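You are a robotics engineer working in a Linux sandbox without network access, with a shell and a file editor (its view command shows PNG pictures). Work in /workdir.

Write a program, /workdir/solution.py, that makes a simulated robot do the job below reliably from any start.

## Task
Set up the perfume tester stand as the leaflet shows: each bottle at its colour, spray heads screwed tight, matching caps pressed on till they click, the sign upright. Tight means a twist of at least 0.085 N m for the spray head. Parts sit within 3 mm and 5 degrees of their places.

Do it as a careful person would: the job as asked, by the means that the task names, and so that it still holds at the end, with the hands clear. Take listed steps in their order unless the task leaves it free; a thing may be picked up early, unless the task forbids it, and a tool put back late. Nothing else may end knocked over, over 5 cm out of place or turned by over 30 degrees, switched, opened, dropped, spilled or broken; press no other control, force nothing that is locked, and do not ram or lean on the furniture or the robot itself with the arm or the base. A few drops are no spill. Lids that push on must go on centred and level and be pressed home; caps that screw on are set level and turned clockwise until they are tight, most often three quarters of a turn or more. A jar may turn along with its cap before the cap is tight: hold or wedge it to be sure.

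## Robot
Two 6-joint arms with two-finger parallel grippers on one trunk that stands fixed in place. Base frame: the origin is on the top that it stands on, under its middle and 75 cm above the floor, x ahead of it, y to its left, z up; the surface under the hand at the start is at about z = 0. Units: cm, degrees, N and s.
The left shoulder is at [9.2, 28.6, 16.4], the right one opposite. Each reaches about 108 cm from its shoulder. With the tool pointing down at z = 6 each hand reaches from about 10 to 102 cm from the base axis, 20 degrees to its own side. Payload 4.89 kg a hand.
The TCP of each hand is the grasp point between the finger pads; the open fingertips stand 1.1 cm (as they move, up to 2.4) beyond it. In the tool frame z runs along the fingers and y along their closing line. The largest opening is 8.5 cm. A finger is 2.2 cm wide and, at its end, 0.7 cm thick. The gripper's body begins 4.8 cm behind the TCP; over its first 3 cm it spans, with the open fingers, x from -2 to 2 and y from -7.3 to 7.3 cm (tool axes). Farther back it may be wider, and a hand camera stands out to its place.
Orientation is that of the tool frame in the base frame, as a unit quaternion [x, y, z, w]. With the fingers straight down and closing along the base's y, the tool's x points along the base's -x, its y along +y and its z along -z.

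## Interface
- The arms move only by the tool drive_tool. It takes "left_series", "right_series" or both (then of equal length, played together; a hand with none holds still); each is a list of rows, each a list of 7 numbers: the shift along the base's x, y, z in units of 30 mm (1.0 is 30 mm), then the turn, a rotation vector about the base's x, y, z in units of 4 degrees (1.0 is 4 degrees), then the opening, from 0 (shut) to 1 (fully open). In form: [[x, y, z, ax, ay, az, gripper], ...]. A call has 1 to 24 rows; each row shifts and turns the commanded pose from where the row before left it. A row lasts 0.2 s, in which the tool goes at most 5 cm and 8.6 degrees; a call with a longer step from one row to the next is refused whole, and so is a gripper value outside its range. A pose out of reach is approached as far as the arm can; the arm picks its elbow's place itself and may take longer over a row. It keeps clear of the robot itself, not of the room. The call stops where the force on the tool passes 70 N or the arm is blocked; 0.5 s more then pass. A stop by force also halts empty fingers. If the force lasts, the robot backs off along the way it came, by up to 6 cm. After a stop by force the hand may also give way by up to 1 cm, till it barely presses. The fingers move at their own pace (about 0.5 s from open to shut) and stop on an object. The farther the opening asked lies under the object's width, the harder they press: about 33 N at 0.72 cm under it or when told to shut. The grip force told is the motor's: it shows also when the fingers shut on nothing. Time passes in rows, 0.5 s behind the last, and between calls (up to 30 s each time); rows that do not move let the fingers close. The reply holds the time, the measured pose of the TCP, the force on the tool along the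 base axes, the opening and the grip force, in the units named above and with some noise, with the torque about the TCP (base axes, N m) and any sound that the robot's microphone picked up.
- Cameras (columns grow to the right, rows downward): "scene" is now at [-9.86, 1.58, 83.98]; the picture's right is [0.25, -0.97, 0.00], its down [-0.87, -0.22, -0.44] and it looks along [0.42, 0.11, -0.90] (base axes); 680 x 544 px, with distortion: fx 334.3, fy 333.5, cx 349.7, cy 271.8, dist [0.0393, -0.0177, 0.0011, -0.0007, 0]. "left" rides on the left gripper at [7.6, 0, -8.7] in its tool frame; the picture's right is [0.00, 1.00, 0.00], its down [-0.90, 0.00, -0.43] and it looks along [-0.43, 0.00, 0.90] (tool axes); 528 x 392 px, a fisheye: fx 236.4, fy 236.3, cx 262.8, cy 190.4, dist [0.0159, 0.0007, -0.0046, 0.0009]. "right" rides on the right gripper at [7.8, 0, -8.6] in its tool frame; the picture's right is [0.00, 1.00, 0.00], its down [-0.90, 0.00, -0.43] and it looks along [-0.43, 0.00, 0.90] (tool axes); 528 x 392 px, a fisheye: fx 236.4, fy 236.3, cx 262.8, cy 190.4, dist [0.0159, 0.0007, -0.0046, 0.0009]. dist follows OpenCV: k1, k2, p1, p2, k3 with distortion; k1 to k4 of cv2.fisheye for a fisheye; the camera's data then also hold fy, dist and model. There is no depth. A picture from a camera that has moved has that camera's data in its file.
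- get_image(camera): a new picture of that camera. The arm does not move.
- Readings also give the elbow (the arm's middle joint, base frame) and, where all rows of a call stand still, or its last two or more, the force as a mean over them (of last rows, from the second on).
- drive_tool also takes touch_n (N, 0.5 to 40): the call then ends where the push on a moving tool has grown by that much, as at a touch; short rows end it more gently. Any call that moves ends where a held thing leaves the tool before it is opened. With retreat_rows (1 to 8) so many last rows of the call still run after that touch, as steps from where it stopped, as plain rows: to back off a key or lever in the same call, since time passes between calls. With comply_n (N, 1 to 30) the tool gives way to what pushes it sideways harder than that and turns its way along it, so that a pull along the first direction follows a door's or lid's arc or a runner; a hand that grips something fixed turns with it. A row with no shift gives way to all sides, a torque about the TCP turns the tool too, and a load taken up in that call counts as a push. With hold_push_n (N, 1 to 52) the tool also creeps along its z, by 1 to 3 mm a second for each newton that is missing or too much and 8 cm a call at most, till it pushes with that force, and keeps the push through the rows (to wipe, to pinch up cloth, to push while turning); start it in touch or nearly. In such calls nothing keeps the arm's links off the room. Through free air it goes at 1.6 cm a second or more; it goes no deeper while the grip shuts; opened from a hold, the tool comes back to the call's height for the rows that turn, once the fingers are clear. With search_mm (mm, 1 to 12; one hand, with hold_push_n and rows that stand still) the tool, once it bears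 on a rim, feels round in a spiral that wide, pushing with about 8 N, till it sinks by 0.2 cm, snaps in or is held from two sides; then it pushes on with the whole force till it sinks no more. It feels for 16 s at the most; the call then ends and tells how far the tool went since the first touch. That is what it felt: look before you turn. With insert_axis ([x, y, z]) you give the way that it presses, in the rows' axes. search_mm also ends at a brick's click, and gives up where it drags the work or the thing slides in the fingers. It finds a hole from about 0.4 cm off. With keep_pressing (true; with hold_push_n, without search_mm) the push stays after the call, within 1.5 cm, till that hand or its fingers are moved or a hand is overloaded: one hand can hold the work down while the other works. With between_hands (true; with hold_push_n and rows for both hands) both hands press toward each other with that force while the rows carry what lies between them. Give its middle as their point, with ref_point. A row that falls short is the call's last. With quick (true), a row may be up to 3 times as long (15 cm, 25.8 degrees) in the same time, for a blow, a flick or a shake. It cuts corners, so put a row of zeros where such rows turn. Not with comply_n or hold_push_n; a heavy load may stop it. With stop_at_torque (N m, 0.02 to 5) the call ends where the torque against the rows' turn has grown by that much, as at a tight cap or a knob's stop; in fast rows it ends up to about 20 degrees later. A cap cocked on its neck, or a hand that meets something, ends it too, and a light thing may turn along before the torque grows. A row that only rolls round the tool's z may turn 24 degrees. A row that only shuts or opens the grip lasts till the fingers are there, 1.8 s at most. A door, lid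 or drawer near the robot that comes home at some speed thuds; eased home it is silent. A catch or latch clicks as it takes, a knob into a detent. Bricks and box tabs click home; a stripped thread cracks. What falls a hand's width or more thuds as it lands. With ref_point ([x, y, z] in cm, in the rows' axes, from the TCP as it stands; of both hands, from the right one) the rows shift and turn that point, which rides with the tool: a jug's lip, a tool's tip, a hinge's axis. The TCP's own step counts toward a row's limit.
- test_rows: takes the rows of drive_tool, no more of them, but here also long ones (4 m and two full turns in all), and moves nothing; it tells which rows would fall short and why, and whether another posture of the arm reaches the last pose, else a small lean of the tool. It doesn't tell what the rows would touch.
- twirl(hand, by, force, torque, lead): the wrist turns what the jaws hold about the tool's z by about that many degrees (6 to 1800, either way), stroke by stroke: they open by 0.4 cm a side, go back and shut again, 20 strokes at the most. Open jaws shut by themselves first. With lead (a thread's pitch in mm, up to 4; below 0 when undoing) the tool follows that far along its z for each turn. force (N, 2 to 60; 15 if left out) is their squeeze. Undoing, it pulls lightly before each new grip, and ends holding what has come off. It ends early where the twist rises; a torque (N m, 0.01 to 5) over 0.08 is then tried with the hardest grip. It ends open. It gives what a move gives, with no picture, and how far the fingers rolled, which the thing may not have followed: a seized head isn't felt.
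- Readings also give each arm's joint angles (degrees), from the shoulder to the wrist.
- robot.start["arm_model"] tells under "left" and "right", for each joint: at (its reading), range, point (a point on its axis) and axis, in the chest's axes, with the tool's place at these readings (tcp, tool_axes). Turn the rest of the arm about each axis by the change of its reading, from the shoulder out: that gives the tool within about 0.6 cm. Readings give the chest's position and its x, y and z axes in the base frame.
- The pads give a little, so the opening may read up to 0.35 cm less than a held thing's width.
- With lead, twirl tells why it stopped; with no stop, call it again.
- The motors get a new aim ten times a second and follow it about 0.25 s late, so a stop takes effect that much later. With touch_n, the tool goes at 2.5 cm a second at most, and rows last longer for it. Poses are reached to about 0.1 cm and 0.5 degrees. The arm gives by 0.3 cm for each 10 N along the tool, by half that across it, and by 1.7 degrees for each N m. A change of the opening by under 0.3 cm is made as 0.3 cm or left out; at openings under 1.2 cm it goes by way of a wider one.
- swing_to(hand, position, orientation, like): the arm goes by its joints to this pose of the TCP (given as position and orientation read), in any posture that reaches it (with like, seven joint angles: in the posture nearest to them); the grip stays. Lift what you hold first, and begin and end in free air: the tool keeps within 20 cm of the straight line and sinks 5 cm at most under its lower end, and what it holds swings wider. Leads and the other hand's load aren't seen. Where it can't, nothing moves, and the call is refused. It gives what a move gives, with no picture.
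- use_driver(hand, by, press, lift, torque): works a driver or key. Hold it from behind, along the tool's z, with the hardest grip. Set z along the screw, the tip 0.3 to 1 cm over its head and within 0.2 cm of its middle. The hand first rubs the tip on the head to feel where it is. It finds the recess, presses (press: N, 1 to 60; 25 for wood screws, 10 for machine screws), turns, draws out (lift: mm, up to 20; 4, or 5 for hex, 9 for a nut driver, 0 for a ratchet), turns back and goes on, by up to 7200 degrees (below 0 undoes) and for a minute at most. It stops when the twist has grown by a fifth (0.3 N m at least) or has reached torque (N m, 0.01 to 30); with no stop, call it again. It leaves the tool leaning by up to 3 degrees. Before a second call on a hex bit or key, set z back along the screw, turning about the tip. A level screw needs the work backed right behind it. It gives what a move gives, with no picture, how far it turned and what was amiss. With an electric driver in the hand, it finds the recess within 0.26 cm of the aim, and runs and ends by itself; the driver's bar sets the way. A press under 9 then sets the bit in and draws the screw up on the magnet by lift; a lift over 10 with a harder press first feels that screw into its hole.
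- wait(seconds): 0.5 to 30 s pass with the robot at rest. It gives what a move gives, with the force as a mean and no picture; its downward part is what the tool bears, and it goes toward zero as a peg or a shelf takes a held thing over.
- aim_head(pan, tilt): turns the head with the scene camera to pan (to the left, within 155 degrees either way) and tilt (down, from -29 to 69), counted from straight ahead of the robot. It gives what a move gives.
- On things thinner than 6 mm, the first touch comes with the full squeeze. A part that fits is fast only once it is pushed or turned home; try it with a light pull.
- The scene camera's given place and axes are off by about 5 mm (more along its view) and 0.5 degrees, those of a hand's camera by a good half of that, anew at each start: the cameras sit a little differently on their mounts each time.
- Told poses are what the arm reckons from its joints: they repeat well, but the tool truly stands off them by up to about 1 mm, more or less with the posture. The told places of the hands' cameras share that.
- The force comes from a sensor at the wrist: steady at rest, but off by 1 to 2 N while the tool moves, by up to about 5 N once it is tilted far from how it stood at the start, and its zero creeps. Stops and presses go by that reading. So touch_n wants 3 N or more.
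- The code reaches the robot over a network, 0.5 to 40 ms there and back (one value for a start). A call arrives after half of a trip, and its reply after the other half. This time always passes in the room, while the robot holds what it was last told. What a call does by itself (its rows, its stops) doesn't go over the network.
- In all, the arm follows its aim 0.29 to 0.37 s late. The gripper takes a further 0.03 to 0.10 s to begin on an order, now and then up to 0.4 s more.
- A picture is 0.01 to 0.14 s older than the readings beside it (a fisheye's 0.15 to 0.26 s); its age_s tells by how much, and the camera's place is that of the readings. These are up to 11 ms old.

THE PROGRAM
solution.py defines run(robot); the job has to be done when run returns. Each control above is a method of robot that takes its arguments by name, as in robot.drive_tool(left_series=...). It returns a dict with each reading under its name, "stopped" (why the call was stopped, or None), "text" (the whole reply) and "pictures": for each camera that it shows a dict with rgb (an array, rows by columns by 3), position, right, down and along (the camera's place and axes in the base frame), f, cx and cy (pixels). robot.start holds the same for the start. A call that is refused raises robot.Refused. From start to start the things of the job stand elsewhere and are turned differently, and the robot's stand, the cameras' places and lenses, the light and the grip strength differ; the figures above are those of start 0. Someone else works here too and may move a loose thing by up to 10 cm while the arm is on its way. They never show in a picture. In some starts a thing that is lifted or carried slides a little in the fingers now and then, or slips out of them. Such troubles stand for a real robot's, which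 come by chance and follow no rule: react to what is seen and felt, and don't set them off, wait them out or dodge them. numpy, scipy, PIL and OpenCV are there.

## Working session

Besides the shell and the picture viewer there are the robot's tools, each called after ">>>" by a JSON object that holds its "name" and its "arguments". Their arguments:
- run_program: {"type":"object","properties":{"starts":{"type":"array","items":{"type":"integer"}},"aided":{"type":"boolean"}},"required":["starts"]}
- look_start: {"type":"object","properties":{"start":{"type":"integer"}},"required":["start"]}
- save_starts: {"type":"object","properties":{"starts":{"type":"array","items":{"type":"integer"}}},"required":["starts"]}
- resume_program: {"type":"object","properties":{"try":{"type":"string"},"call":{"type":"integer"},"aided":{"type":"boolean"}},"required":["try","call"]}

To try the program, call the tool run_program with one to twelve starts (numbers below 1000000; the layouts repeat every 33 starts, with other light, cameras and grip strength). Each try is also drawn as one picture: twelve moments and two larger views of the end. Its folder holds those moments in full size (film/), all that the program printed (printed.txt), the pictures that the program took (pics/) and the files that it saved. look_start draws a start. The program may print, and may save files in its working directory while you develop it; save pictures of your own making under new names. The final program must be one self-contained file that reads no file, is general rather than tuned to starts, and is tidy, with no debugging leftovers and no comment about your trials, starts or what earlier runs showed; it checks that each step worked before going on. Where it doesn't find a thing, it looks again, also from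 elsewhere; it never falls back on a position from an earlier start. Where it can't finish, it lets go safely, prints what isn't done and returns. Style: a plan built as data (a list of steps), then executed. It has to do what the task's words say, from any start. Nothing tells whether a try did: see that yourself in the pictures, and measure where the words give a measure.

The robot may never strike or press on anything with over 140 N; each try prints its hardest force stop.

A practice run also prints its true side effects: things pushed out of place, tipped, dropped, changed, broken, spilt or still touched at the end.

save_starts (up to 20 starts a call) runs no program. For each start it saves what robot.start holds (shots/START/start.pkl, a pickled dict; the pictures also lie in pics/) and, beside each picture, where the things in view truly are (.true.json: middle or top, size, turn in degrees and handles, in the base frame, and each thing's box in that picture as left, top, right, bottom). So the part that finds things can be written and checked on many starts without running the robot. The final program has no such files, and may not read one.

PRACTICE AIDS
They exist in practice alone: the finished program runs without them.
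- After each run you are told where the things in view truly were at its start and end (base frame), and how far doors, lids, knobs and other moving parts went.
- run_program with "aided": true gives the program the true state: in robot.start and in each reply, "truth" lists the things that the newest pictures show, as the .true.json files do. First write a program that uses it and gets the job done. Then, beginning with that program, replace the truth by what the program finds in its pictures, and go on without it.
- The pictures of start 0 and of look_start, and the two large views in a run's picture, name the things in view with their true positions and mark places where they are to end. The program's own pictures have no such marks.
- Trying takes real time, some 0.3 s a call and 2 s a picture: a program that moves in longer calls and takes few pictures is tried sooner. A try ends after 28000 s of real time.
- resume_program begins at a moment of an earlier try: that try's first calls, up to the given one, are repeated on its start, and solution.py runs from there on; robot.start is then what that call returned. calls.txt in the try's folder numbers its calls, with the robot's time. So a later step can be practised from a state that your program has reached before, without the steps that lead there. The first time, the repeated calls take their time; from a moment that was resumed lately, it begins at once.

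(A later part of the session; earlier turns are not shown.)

>>> {"name": "run_program", "arguments": {"starts": [101,108,110,113,116,119,148,150,159,163,145,160], "aided": true}}

```text
start 101: the program ran to its end; ended at 1263 s after 514 calls; force stops 0; side effects: none; picture: runs/024_start101/film.png
truly, at the start (base frame, cm): tester stand middle [30.4, -9.5, 1.8], turned -95.0 degrees; pink rose tester middle [26.6, 20.6, 4.6], turned -84.0 degrees; yellow lemon tester middle [26.2, 44.9, 1.8], turned -164.0 degrees; blue ocean tester middle [28.0, 13.2, 4.6], turned -90.0 degrees; green mint tester middle [31.0, 31.0, 4.6], turned -145.0 degrees; scent sign middle [40.6, 31.0, 8.3], turned -90.0 degrees; spray head middle [34.2, 44.5, 1.2], turned -24.0 degrees; pink tester cap middle [21.8, 31.4, 2.7], turned -94.0 degrees; spray head middle [31.6, 25.2, 2.0], turned -6.0 degrees; yellow tester cap middle [21.3, 13.2, 2.7], turned -90.0 degrees; spray head middle [34.8, 20.4, 5.0], turned -90.0 degrees; blue tester cap middle [21.1, 42.9, 1.6], turned 18.0 degrees; spray head middle [37.6, 14.7, 2.0], turned 5.0 degrees; green tester cap middle [21.3, 20.4, 2.7], turned -90.0 degrees; perfume bottle trigger middle [66.2, -13.8, 2.9], turned to -0.0 degrees (shut 0.0, open 16.0); perfume spray bottle middle [62.9, -20.7, 2.9], turned 173.0 degrees
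truly, at the end (base frame, cm): tester stand middle [30.4, -9.5, 1.8], turned -95.0 degrees; pink rose tester middle [30.0, 0.1, 5.0], turned -95.0 degrees; yellow lemon tester middle [29.5, -6.2, 5.0], turned 175.0 degrees; blue ocean tester middle [28.9, -12.6, 5.0], turned 176.0 degrees; green mint tester middle [28.3, -18.9, 5.0], turned 85.0 degrees; scent sign middle [34.5, -9.8, 9.1], turned -95.0 degrees; pink tester cap middle [30.0, 0.1, 9.3], turned -111.0 degrees; yellow tester cap middle [29.5, -6.2, 9.3], turned -100.0 degrees; blue tester cap middle [28.9, -12.6, 9.3], turned -154.0 degrees; green tester cap middle [28.3, -18.9, 9.3], turned -134.0 degrees; tester stand leaflet middle [56.2, 22.1, 13.3], turned -92.0 degrees
truly, parts that move: perfume bottle trigger turns from 0 (shut) to 16 (open) degrees: -0 at the start, -0 to -0 on the way, -0 at the end
seat the blue cap: there is no room to grasp the blue cap
seat the blue cap: the blue cap slipped out of the fingers
seat the blue cap: there is no room to grasp the blue cap
The tester stand is set up.
END t1263/w2304

start 108: the program ran to its end; ended at 1066 s after 397 calls; force stops 1, the hardest at 76 N; side effects: none; picture: runs/024_start108/film.png
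truly, at the start (base frame, cm): tester stand middle [28.5, -13.4, 1.8], turned -163.0 degrees; pink rose tester middle [28.0, 20.4, 4.6], turned -90.0 degrees; yellow lemon tester middle [27.2, 33.3, 4.6], turned -173.0 degrees; blue ocean tester middle [29.1, 13.9, 4.6], turned -47.0 degrees; green mint tester middle [28.0, 27.6, 4.6], turned -90.0 degrees; scent sign middle [40.5, 31.0, 8.3], turned -90.0 degrees; spray head middle [37.8, 35.9, 2.0], turned -2.0 degrees; pink tester cap middle [21.6, 26.1, 2.7], turned 72.0 degrees; spray head middle [38.5, 25.4, 2.0], turned -175.0 degrees; yellow tester cap middle [18.9, 11.7, 2.7], turned -62.0 degrees; spray head middle [34.8, 20.4, 5.0], turned -90.0 degrees; blue tester cap middle [21.3, 34.8, 2.7], turned -90.0 degrees; spray head middle [34.9, 7.9, 1.2], turned 72.0 degrees; green tester cap middle [21.3, 20.4, 2.7], turned -90.0 degrees; perfume bottle trigger middle [66.2, -13.8, 2.9], turned to -0.0 degrees (shut 0.0, open 16.0); tester stand leaflet middle [55.2, 20.6, 13.3], turned -90.0 degrees
truly, at the end (base frame, cm): tester stand middle [28.5, -13.4, 1.8], turned -163.0 degrees; pink rose tester middle [37.3, -9.4, 5.0], turned -73.0 degrees; yellow lemon tester middle [31.2, -11.3, 5.0], turned 107.0 degrees; blue ocean tester middle [25.1, -13.2, 5.0], turned -72.0 degrees; green mint tester middle [19.0, -15.1, 5.0], turned -163.0 degrees; scent sign middle [29.8, -17.6, 9.1], turned -163.0 degrees; pink tester cap middle [37.3, -9.4, 9.3], turned 74.0 degrees; yellow tester cap middle [31.2, -11.3, 9.3], turned -74.0 degrees; blue tester cap middle [25.1, -13.2, 9.3], turned -141.0 degrees; green tester cap middle [19.0, -15.1, 9.3], turned -127.0 degrees; tester stand leaflet middle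 [55.2, 20.6, 13.3], turned -90.0 degrees
truly, parts that move: perfume bottle trigger turns from 0 (shut) to 16 (open) degrees: -0 at the start, -0 to -0 on the way, -0 at the end
seat the blue spray head: the left hand was stopped: stopped in row 6 (left hand): the force on the tool passed its limit at 76 N (the readings are from after the stop); the commanded pose is now the measured one
seat the blue cap: the blue cap isn't where it was
The tester stand is set up.
END t1066/w1965

start 110: the program ran to its end; ended at 353 s after 256 calls; force stops 0; side effects: none; picture: runs/024_start110/film.png
truly, at the start (base frame, cm): tester stand middle [29.8, -13.9, 1.8], turned 5.0 degrees; pink rose tester middle [28.0, 20.4, 4.6], turned -90.0 degrees; yellow lemon tester middle [28.0, 34.8, 4.6], turned -90.0 degrees; blue ocean tester middle [27.8, 7.7, 3.8], turned -90.0 degrees; green mint tester middle [28.0, 27.6, 4.6], turned -90.0 degrees; scent sign middle [40.5, 31.0, 8.3], turned -90.0 degrees; spray head middle [34.8, 34.8, 5.0], turned -90.0 degrees; pink tester cap middle [21.3, 27.6, 2.7], turned -90.0 degrees; spray head middle [37.5, 28.0, 2.0], turned -175.0 degrees; yellow tester cap middle [21.3, 13.2, 2.7], turned -90.0 degrees; spray head middle [37.6, 20.9, 2.0], turned 158.0 degrees; blue tester cap middle [21.3, 34.8, 2.7], turned -90.0 degrees; spray head middle [37.6, 6.4, 1.1], turned -144.0 degrees; green tester cap middle [21.3, 20.4, 2.7], turned -90.0 degrees; perfume bottle trigger middle [66.2, -13.8, 2.9], turned to -0.0 degrees (shut 0.0, open 16.0); tester stand leaflet middle [55.9, 18.9, 13.3], turned -90.0 degrees
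truly, at the end (base frame, cm): tester stand middle [29.8, -13.9, 1.8], turned 5.0 degrees; pink rose tester middle [28.0, 20.4, 4.6], turned -90.0 degrees; yellow lemon tester middle [28.0, 34.8, 4.6], turned -90.0 degrees; blue ocean tester middle [27.8, 7.7, 3.8], turned -90.0 degrees; green mint tester middle [28.0, 27.6, 4.6], turned -90.0 degrees; scent sign middle [40.5, 31.0, 8.3], turned -90.0 degrees; spray head middle [34.8, 34.8, 5.0], turned -90.0 degrees; pink tester cap middle [21.3, 27.6, 2.7], turned -90.0 degrees; spray head middle [37.5, 28.0, 2.0], turned -175.0 degrees; yellow tester cap middle [21.3, 13.2, 2.7], turned -90.0 degrees; spray head middle [37.6, 20.9, 2.0], turned 158.0 degrees; blue tester cap middle [21.3, 34.8, 2.7], turned -90.0 degrees; spray head middle [37.6, 6.4, 1.1], turned -144.0 degrees; green tester cap middle [21.3, 20.4, 2.7], turned -90.0 degrees; tester stand leaflet middle [55.9, 18.9, 13.3], turned -90.0 degrees; folded sweatshirt middle [87.4, 28.6, 13.8], turned -101.0 degrees
truly, parts that move: perfume bottle trigger turns from 0 (shut) to 16 (open) degrees: -0 at the start, -0 to -0 on the way, -0 at the end
seat the pink bottle: the pink bottle is nowhere to be seen
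seat the pink bottle: the pink bottle is nowhere to be seen
seat the pink bottle: the pink bottle is nowhere to be seen
seat the pink bottle: the pink bottle is nowhere to be seen
seat the pink bottle: the pink bottle is nowhere to be seen
seat the pink bottle: the pink bottle is nowhere to be seen
Not done: seat the pink bottle, seat the yellow bottle, seat the blue bottle, seat the green bottle, seat the pink spray head, tighten the pink spray head, seat the yellow spray head, tighten the yellow spray head, seat the blue spray head, tighten the blue spray head, seat the green spray head, tighten the green spray head, seat the pink cap, press the pink cap, seat the yellow cap, press the yellow cap, seat the blue cap, press the blue cap, seat the green cap, press the green cap, seat the sign, straighten the sign, check
END t353/w687

start 113: the program ran to its end; ended at 719 s after 303 calls; force stops 0; side effects: none; picture: runs/024_start113/film.png
truly, at the start (base frame, cm): tester stand middle [25.9, -9.4, 1.8], turned 47.0 degrees; pink rose tester middle [28.0, 20.4, 4.6], turned -90.0 degrees; yellow lemon tester middle [28.0, 34.8, 4.6], turned -90.0 degrees; blue ocean tester middle [29.3, 13.9, 4.6], turned 135.0 degrees; green mint tester middle [28.0, 27.6, 4.6], turned -90.0 degrees; scent sign middle [40.5, 31.0, 8.3], turned -90.0 degrees; spray head middle [37.4, 36.9, 2.0], turned 1.0 degrees; pink tester cap middle [21.3, 27.6, 2.7], turned -90.0 degrees; spray head middle [34.8, 27.6, 5.0], turned -90.0 degrees; yellow tester cap middle [19.4, 6.2, 1.6], turned -5.0 degrees; spray head middle [38.4, 19.0, 2.0], turned 162.0 degrees; blue tester cap middle [21.3, 34.8, 2.7], turned -90.0 degrees; spray head middle [38.1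, 2.7, 1.2], turned 92.0 degrees; green tester cap middle [20.4, 19.8, 2.7], turned -88.0 degrees; perfume bottle trigger middle [66.2, -13.8, 2.9], turned to -0.0 degrees (shut 0.0, open 16.0); perfume spray bottle middle [62.9, -20.7, 2.9], turned 173.0 degrees
truly, at the end (base frame, cm): tester stand middle [25.9, -9.4, 1.8], turned 47.0 degrees; blue ocean tester middle [28.9, -7.8, 5.0], turned 137.0 degrees; green mint tester middle [33.3, -3.2, 5.0], turned -133.0 degrees; scent sign middle [41.0, 29.6, 9.3], turned -90.0 degrees; spray head middle [43.1, -18.3, 1.2], turned 179.0 degrees; pink tester cap middle [21.3, 27.6, 2.7], turned -90.0 degrees; yellow tester cap middle [19.4, 6.2, 1.6], turned -5.0 degrees; spray head middle [26.9, -3.9, 4.8], turned 87.0 degrees; blue tester cap middle [21.3, 34.8, 2.7], turned -90.0 degrees; green tester cap middle [20.4, 19.8, 2.7], turned -88.0 degrees; tester stand leaflet middle [55.4, 22.9, 13.3], turned -90.0 degrees; tester parts board middle [30.5, 24.0, 2.9], turned -90.0 degrees; folded sweatshirt middle [87.4, 28.6, 13.8], turned -101.0 degrees
truly, parts that move: perfume bottle trigger turns from 0 (shut) to 16 (open) degrees: -0 at the start, -0 to -0 on the way, -0 at the end
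seat the blue spray head: the spray head slipped out of the fingers
seat the blue spray head: the sign won't go into its place
seat the blue spray head: the left hand was stopped: it fell short
seat the blue spray head: the left hand was stopped: it fell short
seat the blue spray head: the left hand was stopped: it fell short
seat the blue spray head: the left hand was stopped: it fell short
Not done: seat the blue spray head, tighten the blue spray head, seat the green spray head, tighten the green spray head, seat the pink cap, press the pink cap, seat the yellow cap, press the yellow cap, seat the blue cap, press the blue cap, seat the green cap, press the green cap, seat the sign, straighten the sign, check
END t719/w1449

start 116: the program ran to its end; ended at 1156 s after 444 calls; force stops 0; side effects: none; picture: runs/024_start116/film.png
truly, at the start (base frame, cm): tester stand middle [31.7, -8.1, 1.8], turned -52.0 degrees; pink rose tester middle [28.0, 20.4, 4.6], turned -90.0 degrees; yellow lemon tester middle [28.3, 44.6, 1.8], turned -169.0 degrees; blue ocean tester middle [28.0, 11.5, 4.6], turned 159.0 degrees; green mint tester middle [25.6, 27.2, 4.6], turned -25.0 degrees; scent sign middle [40.5, 31.0, 8.3], turned -90.0 degrees; spray head middle [36.0, 40.3, 1.2], turned -149.0 degrees; pink tester cap middle [21.7, 34.0, 2.7], turned 6.0 degrees; spray head middle [36.5, 30.6, 5.0], turned 146.0 degrees; yellow tester cap middle [19.1, 13.6, 2.7], turned -1.0 degrees; spray head middle [34.8, 20.4, 5.0], turned -90.0 degrees; blue tester cap middle [21.2, 43.0, 1.6], turned 163.0 degrees; spray head middle [37.5, 13.6, 2.0], turned -176.0 degrees; green tester cap middle [21.3, 20.4, 2.7], turned -90.0 degrees; tester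 stand leaflet middle [56.0, 15.0, 13.3], turned -90.0 degrees; perfume bottle trigger middle [66.2, -13.8, 2.9], turned to -0.0 degrees (shut 0.0, open 16.0)
truly, at the end (base frame, cm): tester stand middle [31.7, -8.1, 1.8], turned -52.0 degrees; pink rose tester middle [24.9, -1.3, 5.0], turned -142.0 degrees; yellow lemon tester middle [28.8, -6.3, 5.0], turned -51.0 degrees; blue ocean tester middle [32.7, -11.4, 5.0], turned 128.0 degrees; green mint tester middle [36.6, -16.5, 5.0], turned -52.0 degrees; scent sign middle [34.9, -5.6, 9.1], turned -52.0 degrees; pink tester cap middle [24.9, -1.3, 9.3], turned 1.0 degrees; yellow tester cap middle [28.8, -6.3, 9.3], turned -11.0 degrees; blue tester cap middle [32.7, -11.4, 9.3], turned 73.0 degrees; green tester cap middle [36.6, -16.5, 9.3], turned -119.0 degrees; tester stand leaflet middle [56.0, 15.0, 13.3], turned -90.0 degrees; folded sweatshirt middle [87.4, 28.6, 13.8], turned -101.0 degrees
truly, parts that move: perfume bottle trigger turns from 0 (shut) to 16 (open) degrees: -0 at the start, -0 to -0 on the way, -0 at the end
seat the green cap: the green cap isn't where it was
The tester stand is set up.
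END t1156/w2192

start 119: the program ran to its end; ended at 819 s after 315 calls; force stops 0; side effects: pt sign is still touched; picture: runs/024_start119/film.png
truly, at the start (base frame, cm): tester stand middle [26.2, -9.7, 1.8], turned 162.0 degrees; pink rose tester middle [27.6, 20.4, 4.6], turned -88.0 degrees; yellow lemon tester middle [25.9, 44.5, 1.8], turned -159.0 degrees; blue ocean tester middle [27.9, 13.2, 4.6], turned -88.0 degrees; green mint tester middle [27.3, 27.6, 4.6], turned -88.0 degrees; scent sign middle [39.6, 31.5, 8.3], turned -88.0 degrees; spray head middle [36.4, 36.2, 2.0], turned 166.0 degrees; pink tester cap middle [20.6, 27.3, 2.7], turned -88.0 degrees; spray head middle [34.1, 27.8, 5.0], turned -88.0 degrees; yellow tester cap middle [21.4, 9.8, 2.7], turned -30.0 degrees; spray head middle [36.9, 22.1, 2.0], turned 12.0 degrees; blue tester cap middle [20.7, 32.4, 2.7], turned -76.0 degrees; spray head middle [35.9, 6.2, 1.2], turned 89.0 degrees; green tester cap middle [20.9, 20.1, 2.7], turned -88.0 degrees; tester stand leaflet middle [55.2, 18.4, 13.3], turned -91.0 degrees; perfume bottle trigger middle [66.2, -13.8, 2.9], turned to -0.0 degrees (shut 0.0, open 16.0)
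truly, at the end (base frame, cm): tester stand middle [26.2, -9.7, 1.8], turned 162.0 degrees; pink rose tester middle [35.7, -11.5, 5.0], turned -106.0 degrees; yellow lemon tester middle [29.6, -9.5, 5.0], turned -16.0 degrees; blue ocean tester middle [23.5, -7.6, 5.0], turned -106.0 degrees; green mint tester middle [17.4, -5.6, 5.0], turned 162.0 degrees; scent sign middle [43.4, -24.1, 7.5], turned -90.0 degrees; spray head middle [15.7, -22.0, 1.2], turned 136.0 degrees; pink tester cap middle [18.8, 26.6, 2.7], turned -104.0 degrees; spray head middle [35.7, -11.5, 6.6], turned -132.0 degrees; yellow tester cap middle [21.4, 9.8, 2.7], turned -30.0 degrees; spray head middle [23.5, -7.6, 6.6], turned -38.0 degrees; spray head middle [29.6, -9.5, 6.6], turned -36.0 degrees; green tester cap middle [16.3, 5.7, 1.6], turned 120.0 degrees; perfume spray bottle middle [62.9, -20.7, 2.9], turned 173.0 degrees; bagged beige trousers middle [35.2, -47.3, 2.9], turned -103.0 degrees; paper slip middle [62.4, -37.0, 0.1], its own corners [[61.6, -32.8, 0.0], [58.8, -39.3, 0.0], [63.2, -41.2, 0.0], [66.0, -34.8, 0.0]], 100% lying open
truly, parts that move: perfume bottle trigger turns from 0 (shut) to 16 (open) degrees: -0 at the start, -0 to -0 on the way, -0 at the end
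seat the green bottle: the green bottle shifted in the fingers
seat the green bottle: the green bottle slipped out of the fingers
seat the green spray head: the left hand was stopped: it fell short
seat the green spray head: the left hand was stopped: it fell short
seat the green spray head: the left hand was stopped: it fell short
seat the green spray head: the left hand was stopped: it fell short
seat the green spray head: the left hand was stopped: it fell short
seat the green spray head: the left hand was stopped: it fell short
Not done: seat the green spray head, tighten the green spray head, seat the pink cap, press the pink cap, seat the yellow cap, press the yellow cap, seat the blue cap, press the blue cap, seat the green cap, press the green cap, seat the sign, straighten the sign, check
END t819/w1683

start 148: the program ran to its end; ended at 634 s after 221 calls; force stops 0; side effects: none; picture: runs/024_start148/film.png
truly, at the start (base frame, cm): tester stand middle [32.4, -6.8, 1.8], turned -58.0 degrees; pink rose tester middle [28.0, 20.4, 4.6], turned -90.0 degrees; yellow lemon tester middle [28.0, 34.8, 4.6], turned -90.0 degrees; blue ocean tester middle [28.0, 13.2, 4.6], turned -90.0 degrees; green mint tester middle [28.0, 27.6, 4.6], turned -90.0 degrees; scent sign middle [40.5, 31.0, 8.3], turned -90.0 degrees; spray head middle [37.5, 34.4, 2.0], turned -178.0 degrees; pink tester cap middle [21.3, 27.6, 2.7], turned -90.0 degrees; spray head middle [34.8, 27.6, 5.0], turned -90.0 degrees; yellow tester cap middle [21.3, 13.2, 2.7], turned -90.0 degrees; spray head middle [38.2, 22.0, 2.0], turned -18.0 degrees; blue tester cap middle [21.2, 37.9, 2.7], turned 83.0 degrees; spray head middle [34.8, 13.2, 5.0], turned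 -90.0 degrees; green tester cap middle [21.8, 17.8, 2.7], turned 94.0 degrees; tester stand leaflet middle [56.0, 15.0, 13.3], turned -90.0 degrees; perfume bottle trigger middle [66.2, -13.8, 2.9], turned to -0.0 degrees (shut 0.0, open 16.0)
truly, at the end (base frame, cm): tester stand middle [32.4, -6.8, 1.8], turned -58.0 degrees; pink rose tester middle [26.3, 0.7, 5.0], turned -147.0 degrees; yellow lemon tester middle [29.7, -4.7, 5.0], turned 123.0 degrees; scent sign middle [40.4, 30.9, 8.3], turned -90.0 degrees; spray head middle [35.1, 46.2, 1.2], turned 0.0 degrees; pink tester cap middle [21.3, 27.6, 2.7], turned -90.0 degrees; spray head middle [29.7, -4.7, 6.6], turned -169.0 degrees; yellow tester cap middle [21.3, 13.2, 2.7], turned -90.0 degrees; blue tester cap middle [21.2, 37.9, 2.7], turned 83.0 degrees; spray head middle [26.3, 0.7, 6.6], turned -102.0 degrees; green tester cap middle [21.8, 17.8, 2.7], turned 94.0 degrees; tester parts board middle [30.5, 24.0, 2.9], turned -90.0 degrees; tester stand leaflet middle [56.0, 15.0, 13.3], turned -90.0 degrees; folded sweatshirt middle [87.4, 28.6, 13.8], turned -101.0 degrees
truly, parts that move: perfume bottle trigger turns from 0 (shut) to 16 (open) degrees: -0 at the start, -0 to -0 on the way, -0 at the end
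seat the green spray head: the right hand has no clear way
seat the green spray head: the right hand has no clear way
seat the green spray head: the right hand has no clear way
seat the green spray head: the right hand has no clear way
seat the green spray head: the right hand has no clear way
seat the green spray head: the right hand has no clear way
Not done: seat the green spray head, tighten the green spray head, seat the pink cap, press the pink cap, seat the yellow cap, press the yellow cap, seat the blue cap, press the blue cap, seat the green cap, press the green cap, seat the sign, straighten the sign, check
END t634/w1347

start 150: the program ran to its end; ended at 756 s after 252 calls; force stops 0; side effects: none; picture: runs/024_start150/film.png
truly, at the start (base frame, cm): tester stand middle [30.0, -14.1, 1.8], turned 19.0 degrees; pink rose tester middle [27.7, 19.1, 4.6], turned -9.0 degrees; yellow lemon tester middle [27.3, 38.2, 4.6], turned 100.0 degrees; blue ocean tester middle [27.8, 4.3, 1.8], turned -118.0 degrees; green mint tester middle [28.0, 27.6, 4.6], turned -90.0 degrees; scent sign middle [40.5, 31.0, 8.3], turned -90.0 degrees; spray head middle [37.7, 32.6, 2.0], turned 0.0 degrees; pink tester cap middle [21.3, 27.6, 2.7], turned -90.0 degrees; spray head middle [34.8, 27.6, 5.0], turned -90.0 degrees; yellow tester cap middle [20.9, 10.9, 2.7], turned -39.0 degrees; spray head middle [37.4, 20.4, 2.0], turned -1.0 degrees; blue tester cap middle [21.3, 34.8, 2.7], turned -90.0 degrees; spray head middle [38.3, 7.3, 1.1], turned -121.0 degrees; green tester cap middle [21.3, 20.4, 2.7], turned -90.0 degrees; perfume bottle trigger middle [66.2, -13.8, 2.9], turned to -0.0 degrees (shut 0.0, open 16.0); perfume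 spray bottle middle [62.9, -20.7, 2.9], turned 173.0 degrees
truly, at the end (base frame, cm): tester stand middle [30.0, -14.1, 1.8], turned 20.0 degrees; pink rose tester middle [21.4, -18.4, 5.0], turned -69.0 degrees; yellow lemon tester middle [27.4, -16.3, 5.0], turned -69.0 degrees; blue ocean tester middle [33.4, -14.1, 5.0], turned 21.0 degrees; green mint tester middle [39.5, -11.9, 5.0], turned -71.0 degrees; scent sign middle [41.6, 31.0, 8.3], turned -90.0 degrees; spray head middle [16.0, -0.9, 1.2], turned 45.0 degrees; pink tester cap middle [21.3, 27.6, 2.7], turned -90.0 degrees; spray head middle [21.4, -18.4, 6.6], turned -145.0 degrees; yellow tester cap middle [20.9, 10.9, 2.7], turned -39.0 degrees; spray head middle [33.4, -14.1, 6.6], turned -27.0 degrees; blue tester cap middle [21.3, 34.8, 2.7], turned -90.0 degrees; spray head middle [27.4, -16.3, 6.6], turned -105.0 degrees; green tester cap middle [21.3, 20.4, 2.7], turned -90.0 degrees; tester parts board middle [30.5, 24.0, 2.9], turned -90.0 degrees; tester stand leaflet middle [56.0, 15.0, 13.3], turned -90.0 degrees
truly, parts that move: perfume bottle trigger turns from 0 (shut) to 16 (open) degrees: -0 at the start, -0 to -0 on the way, -0 at the end
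seat the green spray head: the right hand has no clear way
seat the green spray head: the right hand has no clear way
seat the green spray head: the right hand has no clear way
seat the green spray head: the right hand has no clear way
seat the green spray head: the right hand has no clear way
seat the green spray head: the right hand has no clear way
Not done: seat the green spray head, tighten the green spray head, seat the pink cap, press the pink cap, seat the yellow cap, press the yellow cap, seat the blue cap, press the blue cap, seat the green cap, press the green cap, seat the sign, straighten the sign, check
END t756/w1616

start 159: the program ran to its end; ended at 1035 s after 372 calls; force stops 0; side effects: none; picture: runs/024_start159/film.png
truly, at the start (base frame, cm): tester stand middle [23.0, -12.7, 1.8], turned -148.0 degrees; pink rose tester middle [25.4, 22.7, 4.6], turned -92.0 degrees; yellow lemon tester middle [29.7, 37.2, 4.6], turned -14.0 degrees; blue ocean tester middle [30.1, 14.2, 4.6], turned -17.0 degrees; green mint tester middle [28.0, 27.6, 4.6], turned -90.0 degrees; scent sign middle [40.5, 31.0, 8.3], turned -90.0 degrees; spray head middle [38.1, 34.0, 2.0], turned -178.0 degrees; pink tester cap middle [21.3, 27.6, 2.7], turned -90.0 degrees; spray head middle [34.8, 27.6, 5.0], turned -90.0 degrees; yellow tester cap middle [20.5, 15.0, 2.7], turned 169.0 degrees; spray head middle [34.8, 20.4, 5.0], turned -90.0 degrees; blue tester cap middle [21.7, 37.4, 2.7], turned 144.0 degrees; spray head middle [38.6, 14.8, 2.0], turned -24.0 degrees; green tester cap middle [19.7, 21.5, 2.7], turned 41.0 degrees; tester stand leaflet middle [54.5, 15.4, 13.3], turned -89.0 degrees; perfume bottle trigger middle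 [66.2, -13.8, 2.9], turned to -0.0 degrees (shut 0.0, open 16.0)
truly, at the end (base frame, cm): tester stand middle [23.0, -12.7, 1.8], turned -148.0 degrees; pink rose tester middle [30.6, -6.6, 5.0], turned -57.0 degrees; yellow lemon tester middle [25.1, -10.0, 5.0], turned -58.0 degrees; blue ocean tester middle [19.7, -13.4, 5.0], turned -58.0 degrees; green mint tester middle [14.2, -16.8, 5.0], turned -148.0 degrees; scent sign middle [25.3, -16.2, 9.1], turned -148.0 degrees; pink tester cap middle [30.6, -6.6, 9.3], turned -122.0 degrees; yellow tester cap middle [25.1, -10.0, 9.3], turned 137.0 degrees; blue tester cap middle [19.7, -13.4, 9.3], turned -76.0 degrees; green tester cap middle [14.2, -16.8, 9.3], turned -7.0 degrees; tester stand leaflet middle [54.5, 15.4, 13.3], turned -89.0 degrees; folded sweatshirt middle [87.4, 28.6, 13.8], turned -101.0 degrees
truly, parts that move: perfume bottle trigger turns from 0 (shut) to 16 (open) degrees: -0 at the start, -0 to -0 on the way, -0 at the end
seat the sign: the sign isn't where it was
The tester stand is set up.
END t1035/w1976

start 163: the program ran to its end; ended at 694 s after 229 calls; force stops 0; side effects: none; picture: runs/024_start163/film.png
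truly, at the start (base frame, cm): tester stand middle [29.5, -15.7, 1.8], turned -3.0 degrees; pink rose tester middle [28.0, 20.4, 4.6], turned -90.0 degrees; yellow lemon tester middle [28.0, 34.8, 4.6], turned -90.0 degrees; blue ocean tester middle [30.1, 7.1, 3.8], turned -1.0 degrees; green mint tester middle [31.6, 25.6, 4.6], turned -179.0 degrees; scent sign middle [40.5, 31.0, 8.3], turned -90.0 degrees; spray head middle [34.8, 34.8, 5.0], turned -90.0 degrees; pink tester cap middle [21.3, 27.6, 2.7], turned -90.0 degrees; spray head middle [37.9, 25.6, 2.0], turned -11.0 degrees; yellow tester cap middle [19.6, 7.1, 1.9], turned -13.0 degrees; spray head middle [38.2, 17.5, 2.0], turned -3.0 degrees; blue tester cap middle [21.3, 34.8, 2.7], turned -90.0 degrees; spray head middle [36.4, 8.9, 1.2], turned -9.0 degrees; green tester cap middle [21.3, 20.4, 2.7], turned -90.0 degrees; perfume spray bottle middle [62.9, -20.7, 2.9], turned 173.0 degrees; perfume bottle trigger middle [66.2, -13.8, 2.9], turned to -0.0 degrees (shut 0.0, open 16.0)
truly, at the end (base frame, cm): tester stand middle [29.5, -15.8, 1.8], turned -3.0 degrees; pink rose tester middle [19.9, -16.4, 5.0], turned -92.0 degrees; yellow lemon tester middle [26.3, -16.8, 5.0], turned 179.0 degrees; blue ocean tester middle [32.6, -17.1, 5.0], turned -2.0 degrees; green mint tester middle [39.1, -17.5, 5.0], turned 176.0 degrees; scent sign middle [41.0, 29.9, 9.3], turned -90.0 degrees; pink tester cap middle [21.3, 27.6, 2.7], turned -90.0 degrees; spray head middle [29.2, -0.7, 1.2], turned 0.0 degrees; yellow tester cap middle [19.6, 7.1, 1.9], turned -13.0 degrees; spray head middle [32.6, -17.1, 6.6], turned -105.0 degrees; blue tester cap middle [21.3, 34.8, 2.7], turned -90.0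 degrees; spray head middle [26.3, -16.8, 6.6], turned -50.0 degrees; green tester cap middle [21.3, 20.4, 2.7], turned -90.0 degrees; tester stand leaflet middle [55.6, 23.6, 13.3], turned -92.0 degrees; tester parts board middle [30.5, 24.0, 2.9], turned -90.0 degrees; folded sweatshirt middle [87.4, 28.6, 13.8], turned -101.0 degrees
truly, parts that move: perfume bottle trigger turns from 0 (shut) to 16 (open) degrees: -0 at the start, -0 to -0 on the way, -0 at the end
seat the green spray head: the sign doesn't sit in the fingers as it should
seat the green spray head: the left hand was stopped: it fell short
seat the green spray head: the left hand was stopped: it fell short
seat the green spray head: the left hand was stopped: it fell short
seat the green spray head: the left hand was stopped: it fell short
seat the green spray head: the left hand was stopped: it fell short
Not done: seat the green spray head, tighten the green spray head, seat the pink cap, press the pink cap, seat the yellow cap, press the yellow cap, seat the blue cap, press the blue cap, seat the green cap, press the green cap, seat the sign, straighten the sign, check
END t694/w1509

start 145: the program ran to its end; ended at 1559 s after 690 calls; force stops 0; side effects: none; picture: runs/024_start145/film.png
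truly, at the start (base frame, cm): tester stand middle [27.6, -13.9, 1.8], turned 22.0 degrees; pink rose tester middle [28.0, 20.4, 4.6], turned -90.0 degrees; yellow lemon tester middle [31.5, 44.3, 1.8], turned -104.0 degrees; blue ocean tester middle [28.0, 13.2, 4.6], turned -90.0 degrees; green mint tester middle [27.3, 30.2, 4.6], turned -115.0 degrees; scent sign middle [40.5, 31.0, 8.3], turned -90.0 degrees; spray head middle [35.0, 39.3, 1.2], turned 110.0 degrees; pink tester cap middle [21.3, 27.6, 2.7], turned -90.0 degrees; spray head middle [34.8, 27.6, 5.0], turned -90.0 degrees; yellow tester cap middle [21.3, 13.2, 2.7], turned -90.0 degrees; spray head middle [34.8, 20.4, 5.0], turned -90.0 degrees; blue tester cap middle [24.0, 42.0, 1.6], turned 166.0 degrees; spray head middle [31.8, 16.0, 2.0], turned 6.0 degrees; green tester cap middle [18.7, 20.4, 2.7], turned 165.0 degrees; tester stand leaflet middle [56.0, 15.8, 13.3], turned -89.0 degrees; tester parts board middle [30.5, 24.0, 2.9], turned -90.0 degrees
truly, at the end (base frame, cm): tester stand middle [27.6, -13.9, 1.8], turned 22.0 degrees; pink rose tester middle [19.1, -18.7, 5.0], turned -158.0 degrees; yellow lemon tester middle [25.1, -16.2, 5.0], turned -157.0 degrees; blue ocean tester middle [31.0, -13.8, 5.0], turned -156.0 degrees; green mint tester middle [36.9, -11.4, 5.0], turned -67.0 degrees; scent sign middle [25.8, -9.7, 9.1], turned 22.0 degrees; pink tester cap middle [19.1, -18.7, 9.3], turned -144.0 degrees; yellow tester cap middle [25.1, -16.2, 9.3], turned -100.0 degrees; blue tester cap middle [31.0, -13.8, 9.4], turned -67.0 degrees; green tester cap middle [36.9, -11.4, 9.3], turned 155.0 degrees; tester stand leaflet middle [56.0, 15.8, 13.3], turned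 -89.0 degrees; folded sweatshirt middle [87.4, 28.6, 13.8], turned -101.0 degrees
truly, parts that move: perfume bottle trigger turns from 0 (shut) to 16 (open) degrees: -0 at the start, -0 to -0 on the way, -0 at the end
seat the green spray head: the spray head won't go into its place
seat the green spray head: the spray head won't go into its place
seat the green spray head: the spray head won't go into its place
seat the green spray head: the spray head won't go into its place
The tester stand is set up.
END t1559/w2900

start 160: the program ran to its end; ended at 1092 s after 389 calls; force stops 0; side effects: none; picture: runs/024_start160/film.png
truly, at the start (base frame, cm): tester stand middle [30.0, -7.8, 1.8], turned 61.0 degrees; pink rose tester middle [28.0, 20.4, 4.6], turned -90.0 degrees; yellow lemon tester middle [30.1, 41.2, 4.1], turned -116.0 degrees; blue ocean tester middle [29.9, 11.2, 4.6], turned -28.0 degrees; green mint tester middle [27.2, 33.2, 4.6], turned -134.0 degrees; scent sign middle [40.5, 31.0, 8.3], turned -90.0 degrees; spray head middle [38.1, 42.7, 1.2], turned 37.0 degrees; pink tester cap middle [21.3, 27.6, 2.7], turned -90.0 degrees; spray head middle [34.8, 27.6, 5.0], turned -90.0 degrees; yellow tester cap middle [22.4, 15.1, 2.7], turned 23.0 degrees; spray head middle [31.7, 22.2, 2.0], turned 10.0 degrees; blue tester cap middle [21.7, 42.5, 1.6], turned 177.0 degrees; spray head middle [36.9, 10.2, 1.2], turned -2.0 degrees; green tester cap middle [21.3, 20.4, 2.7], turned -90.0 degrees; tester stand leaflet middle [55.6, 14.9, 13.3], turned -88.0 degrees; perfume bottle trigger middle [66.2, -13.8, 2.9], turned to -0.0 degrees (shut 0.0, open 16.0)
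truly, at the end (base frame, cm): tester stand middle [29.8, -7.7, 1.8], turned 60.0 degrees; pink rose tester middle [26.2, -16.7, 5.0], turned -120.0 degrees; yellow lemon tester middle [29.3, -11.1, 5.0], turned 60.0 degrees; blue ocean tester middle [32.5, -5.6, 5.0], turned -28.0 degrees; green mint tester middle [35.6, 0.0, 5.0], turned 150.0 degrees; scent sign middle [26.2, -5.6, 9.1], turned 60.0 degrees; pink tester cap middle [26.2, -16.7, 9.3], turned -137.0 degrees; yellow tester cap middle [29.3, -11.1, 9.3], turned 1.0 degrees; blue tester cap middle [32.5, -5.6, 9.3], turned -3.0 degrees; green tester cap middle [35.6, 0.0, 9.3], turned -117.0 degrees; tester stand leaflet middle [55.6, 14.9, 13.3], turned -88.0 degrees
truly, parts that move: perfume bottle trigger turns from 0 (shut) to 16 (open) degrees: -0 at the start, -0 to -0 on the way, -0 at the end
The tester stand is set up.
END t1092/w2021
```

```bash
cd /workdir; for k in 113 119 148 150 163; do echo "=== $k"; sed -n '/make room for spray/,$p' runs/024_start$k/trace.txt | sed 's/row [0-9]* (\w*): touch was asked.*/T/' | cut -c1-175 | head -${N:-30}; done
```

```text
=== 113
  make room for spray head(37.45,36.90,1.98|90)
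   v46 sign d [-0.15 -0.02  0.  ] 0.6 s0.69 err [ 0.01 -0.06 -0.01]
  take right sign(40.51,30.94,8.29|5) lean 5/0 w0.5 o1.9 g[ 0.   0.  14.4]
   . 541.0 {} z16.59 F [9.5, 3.6, 3.8] the right upper arm leant on something, up to 45 N hardest press of base, trunk or arm so far: 41 N
   . 542.1 {'touch_n': 4} z16.35 F [4.9, 1.4, -5.1] the right upper arm leant on something, up to 12 N hardest press of base, trunk or arm so far: 41 N T
   . 552.2 {} z9.68 F [-0.2, 0.0, -0.2] the right upper arm leant on something, up to 11 N hardest press of base, trunk or arm so far: 41 N
   v47 spray head d [ 0.07 -0.04  0.  ] 0.9 s0.72 err [ 0.12 -0.05 -0.02]
   . 554.8 {} z10.14 F [0.0, 0.3, 0.0] the right upper arm leant on something, up to 11 N hardest press of base, trunk or arm so far: 41 N
   . 557.9 {'touch_n': 6} z5.05 F [-0.5, -0.1, 0.4] the right upper arm leant on something, up to 10 N hardest press of base, trunk or arm so far: 41 N
  take left spray head(37.52,36.85,1.98|90) lean 0/90 w1.7 o2.8 g[1.  3.1 5.3]
   . 558.9 {} z5.10 F [0.0, -0.2, 2.0] the right upper arm leant on something, up to 10 N hardest press of base, trunk or arm so far: 41 N
   . 561.0 {} z10.03 F [-0.3, 0.5, -0.3] the right upper arm leant on something, up to 10 N hardest press of base, trunk or arm so far: 41 N
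   . 562.2 {} z14.67 F [-0.5, 0.3, -0.6] the right upper arm leant on something, up to 10 N hardest press of base, trunk or arm so far: 41 N
   . 567.5 {} z14.64 F [-0.3, 0.6, -0.2] the right upper arm leant on something, up to 10 N hardest press of base, trunk or arm so far: 41 N
   . 570.8 {} z6.23 F [-0.2, 0.2, 0.5] the right upper arm leant on something, up to 11 N hardest press of base, trunk or arm so far: 41 N
   v48 grip spray head d [-0.02  0.02  0.28] [0. 0. 0.] s0.41 err [-0.11  0.18 -0.43]
   . 571.9 {} z6.25 F [-0.4, 0.1, 0.4] the right upper arm leant on something, up to 10 N hardest press of base, trunk or arm so far: 41 N
   . 573.4 {'touch_n': 4} z5.14 F [-0.5, 0.4, 0.6] the right upper arm leant on something, up to 10 N hardest press of base, trunk or arm so far: 41 N
   . 575.4 {'touch_n': 4} z4.45 F [-0.6, 0.9, 0.7] the right upper arm leant on something, up to 10 N hardest press of base, trunk or arm so far: 41 N
  let go spray head(43.03,-18.01,1.09|90)
   . 576.5 {} z4.44 F [-0.4, 0.4, 0.8] the right upper arm leant on something, up to 10 N hardest press of base, trunk or arm so far: 41 N
   . 578.3 {} z10.46 F [0.1, 0.0, -0.3] the right upper arm leant on something, up to 10 N hardest press of base, trunk or arm so far: 41 N
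   . 579.6 {} z17.52 F [-0.2, 0.0, -0.2] the right upper arm leant on something, up to 10 N hardest press of base, trunk or arm so far: 41 N
   . 584.9 {} z41.46 F [-0.2, -1.0, -0.3] the right upper arm leant on something, up to 11 N hardest press of base, trunk or arm so far: 41 N
   . 586.9 {} z46.07 F [-0.3, -0.5, 0.0] the right upper arm leant on something, up to 11 N hardest press of base, trunk or arm so far: 41 N
   . 588.4 {} z27.98 F [-0.7, 1.4, -0.1] the right upper arm leant on something, up to 29 N hardest press of base, trunk or arm so far: 41 N
   . 593.5 {} z18.71 F [0.2, 0.6, 0.2] hardest press of base, trunk or arm so far: 41 N
   v49 grip sign d [-0.    0.05  0.  ] [ 0.4 -0.   0. ] s0.40 err [ 0.02  2.55 -0.89]
   v49 board d [-0.19  0.02  0.  ] 0.0 s0.73 err [-0.05 -0.    0.  ]
   . 594.6 {} z18.71 F [-0.5, 1.2, 0.3] hardest press of base, trunk or arm so far: 41 N
=== 119
  make room for spray head(36.30,36.21,1.93|89)
   v56 sign d [0.01 0.03 0.  ] 0.2 s0.74 err [-0.03  0.03 -0.03]
  take right sign(39.57,31.53,8.27|4) lean 4/0 w0.5 o1.9 g[ 0.   0.  14.4]
   . 777.6 {'touch_n': 4} z14.33 F [-0.3, 0.0, 0.0] T
   v57 spray head d [0.08 0.03 0.  ] 0.2 s0.77 err [-0.03  0.03 -0.07]
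  take left spray head(36.37,36.23,1.93|89) lean 8/90 w1.7 o2.5 g[-1.   3.1  5.3]
   v58 grip spray head d [ 0.   -0.    0.02] [ 0.  -0.  -0.2] s0.36 err [0.12 0.18 0.19]
   . 807.1 {'touch_n': 4} z4.49 F [-0.2, 0.0, 1.0] T
  let go spray head(15.99,-21.98,1.38|90)
   . 809.5 {} z6.72 F [-0.4, 0.2, -0.7] left hand out of reach, approached as far as the arm can: ro
seat the green spray head: the left hand was stopped: it fell short
   . 810.4 {} z6.70 F [-0.1, -0.1, -0.6] left hand out of reach, approached as far as the arm can: ro
seat the green spray head: the left hand was stopped: it fell short
   . 811.3 {} z6.71 F [-0.4, 0.4, -0.3] left hand out of reach, approached as far as the arm can: ro
seat the green spray head: the left hand was stopped: it fell short
   . 812.3 {} z6.71 F [-0.2, 0.1, -0.6] left hand out of reach, approached as far as the arm can: ro
seat the green spray head: the left hand was stopped: it fell short
   . 813.2 {} z6.71 F [-0.1, 0.0, -0.4] left hand out of reach, approached as far as the arm can: ro
seat the green spray head: the left hand was stopped: it fell short
   . 814.1 {} z6.71 F [-0.3, -0.2, -0.6] left hand out of reach, approached as far as the arm can: ro
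seat the green spray head: the left hand was stopped: it fell short
   . 815.0 {} z6.71 F [-0.1, 0.0, -0.5] left hand out of reach, approached as far as the arm can: ro
   . 815.9 {} z6.71 F [-0.2, 0.1, -0.6] left hand out of reach, approached as far as the arm can: ro
   . 817.0 {'touch_n': 4} z14.33 F [-0.6, -0.5, 1.1] T
  let go sign(43.04,-23.97,7.43|0)
   . 819.2 {} z15.50 F [-0.3, -0.1, -0.3] right hand out of reach, approached as far as the arm can: r
Not done: seat the green spray head, tighten the green spray head, seat the pink cap, press the pink cap, seat the yellow cap, press the yellow cap, seat the blue cap, press t
END t819/w1683
=== 148
  make room for spray head(37.38,34.38,1.98|90)
   v32 sign d [-0.05  0.04  0.  ] 0.4 s0.75 err [-0.08  0.06 -0.01]
  take right sign(40.42,31.06,8.29|4) lean 4/0 w0.5 o1.9 g[ 0.   0.  14.4]
   . 568.3 {'touch_n': 4} z15.04 F [0.5, 0.7, 0.8] T
   v33 spray head d [0.06 0.05 0.  ] 0.4 s0.74 err [-0.06  0.03 -0.02]
  take left spray head(37.44,34.43,1.98|90) lean 0/90 w1.7 o2.5 g[-1.   3.1  5.3]
   v34 grip spray head d [-0.04 -0.04 -0.07] [-0. -0.  0.] s0.65 err [-0.04 -0.08  0.1 ]
   . 597.8 {'touch_n': 4} z4.28 F [1.0, 0.1, 0.1] T
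  let go spray head(35.06,46.05,1.26|90)
   v35 grip sign d [-0.   -0.04  0.  ] [-0.3  0.   0.1] s0.54 err [0.03 0.13 0.54]
   v35 board d [0.06 0.02 0.  ] 0.1 s0.67 err [-0.    0.07  0.  ]
   . 619.1 {'touch_n': 4} z17.63 F [0.5, 1.4, 1.1] T
   . 620.9 {'hold_push_n': 12} z17.61 F [-0.1, 3.6, 11.9]
  let go sign(40.96,31.06,8.31|0)
seat the green spray head: the right hand has no clear way
seat the green spray head: the right hand has no clear way
seat the green spray head: the right hand has no clear way
seat the green spray head: the right hand has no clear way
seat the green spray head: the right hand has no clear way
seat the green spray head: the right hand has no clear way
Not done: seat the green spray head, tighten the green spray head, seat the pink cap, press the pink cap, seat the yellow cap, press the yellow cap, seat the blue cap, press t
END t634/w1347
=== 150
  make room for spray head(37.58,32.60,1.98|90)
   v36 sign d [-0.01  0.04  0.  ] 0.3 s0.77 err [-0.05  0.02 -0.1 ]
  take right sign(40.45,31.02,8.20|4) lean 4/0 w0.5 o1.9 g[ 0.   0.  14.4]
   . 693.5 {'touch_n': 4} z14.38 F [1.5, -0.2, 0.0] T
   v37 spray head d [ 0.05  0.04 -0.  ] 0.0 s0.72 err [-0.07  0.05 -0.02]
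  take left spray head(37.63,32.65,1.98|90) lean 0/90 w1.7 o3.1 g[0.5 3.1 5.3]
   v38 grip spray head d [0.02 0.02 0.06] [ 0.  -0.  -0.1] s0.54 err [-0.02 -0.15  0.01]
   . 721.9 {'touch_n': 4} z4.32 F [0.6, -0.5, 1.4] T
  let go spray head(16.04,-1.02,1.18|90)
   v39 grip sign d [ 0. -0. -0.] [-0.   0.   0.1] s0.64 err [-0.03  0.05 -0.1 ]
   v39 board d [0.04 0.02 0.  ] 0.1 s0.81 err [-0.04  0.02  0.  ]
   . 740.8 {'touch_n': 4} z16.95 F [1.0, -0.2, 0.0] T
   . 742.6 {'hold_push_n': 12} z16.93 F [0.7, -1.8, 10.1]
  let go sign(40.94,31.00,8.35|1)
seat the green spray head: the right hand has no clear way
seat the green spray head: the right hand has no clear way
seat the green spray head: the right hand has no clear way
seat the green spray head: the right hand has no clear way
seat the green spray head: the right hand has no clear way
seat the green spray head: the right hand has no clear way
Not done: seat the green spray head, tighten the green spray head, seat the pink cap, press the pink cap, seat the yellow cap, press the yellow cap, seat the blue cap, press t
END t756/w1616
=== 163
  make room for spray head(37.94,25.40,1.98|90)
   v32 sign d [-0.2   0.01  0.  ] 1.1 s0.74 err [-0.17 -0.22 -0.01]
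  take right sign(40.33,30.78,8.29|5) lean 5/0 w0.5 o1.9 g[ 0.   0.  14.4]
   . 627.4 {} z16.57 F [10.1, 1.8, 3.5] the right upper arm leant on something, up to 41 N hardest press of base, trunk or arm so far: 33 N
   . 629.6 {'touch_n': 4} z14.78 F [0.7, -0.2, 1.5] the right upper arm leant on something, up to 10 N hardest press of base, trunk or arm so far: 33 N T
   . 640.7 {} z9.65 F [0.4, 0.9, 0.7] hardest press of base, trunk or arm so far: 33 N
   v33 spray head d [-0.04  0.03  0.  ] 0.2 s0.76 err [-0.01 -0.18 -0.02]
   . 642.9 {} z9.99 F [0.4, 0.1, 0.7] hardest press of base, trunk or arm so far: 33 N
   . 646.0 {'touch_n': 6} z4.97 F [0.5, -0.8, 2.6] hardest press of base, trunk or arm so far: 33 N
  take left spray head(37.89,25.42,1.98|90) lean 7/90 w1.7 o2.5 g[0.5 3.1 5.3]
   . 647.1 {} z5.02 F [0.7, -0.5, 2.7] hardest press of base, trunk or arm so far: 33 N
   . 649.2 {} z9.92 F [0.1, 0.0, -0.2] hardest press of base, trunk or arm so far: 33 N
   . 650.5 {} z14.67 F [0.4, 0.4, 0.0] hardest press of base, trunk or arm so far: 33 N
   . 653.6 {} z6.19 F [0.4, 0.0, 0.9] hardest press of base, trunk or arm so far: 33 N
   v34 grip spray head d [ 0.   -0.01 -0.  ] [-0.  -0.   0.2] s0.66 err [ 0.01 -0.19  0.01]
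   . 654.8 {} z6.19 F [-0.4, -0.4, 0.8] hardest press of base, trunk or arm so far: 33 N
   . 656.2 {'touch_n': 4} z4.92 F [0.1, -0.2, 0.6] hardest press of base, trunk or arm so far: 33 N
   . 658.2 {'touch_n': 4} z4.34 F [0.1, -0.2, 0.8] hardest press of base, trunk or arm so far: 33 N T
  let go spray head(29.02,-1.00,1.26|90)
   . 659.2 {} z4.33 F [-0.3, 0.0, 0.5] hardest press of base, trunk or arm so far: 33 N
   . 661.1 {} z10.37 F [0.1, -0.3, 0.1] hardest press of base, trunk or arm so far: 33 N
   . 662.2 {} z11.51 F [0.3, 0.0, 0.3] hardest press of base, trunk or arm so far: 33 N
   . 666.5 {} z46.01 F [0.2, -0.7, 0.0] hardest press of base, trunk or arm so far: 33 N
   . 668.3 {} z27.81 F [0.7, -0.2, -0.7] the right upper arm leant on something, up to 27 N hardest press of base, trunk or arm so far: 33 N
   . 673.1 {} z18.68 F [0.9, -0.1, -0.1] hardest press of base, trunk or arm so far: 33 N
   v35 grip sign d [0. 0. 0.] [0. 0. 0.] s0.15 err [ 0.02  2.67 -1.02]
seat the green spray head: the sign doesn't sit in the fingers as it should
   . 675.6 {} z45.09 F [0.2, 0.0, 0.2] left hand out of reach, approached as far as the arm can: ro hardest press of base, trunk or arm so far: 33 N
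seat the green spray head: the left hand was stopped: it fell short
   . 677.5 {} z45.09 F [0.4, 0.2, 0.2] left hand out of reach, approached as far as the arm can: ro hardest press of base, trunk or arm so far: 33 N
```

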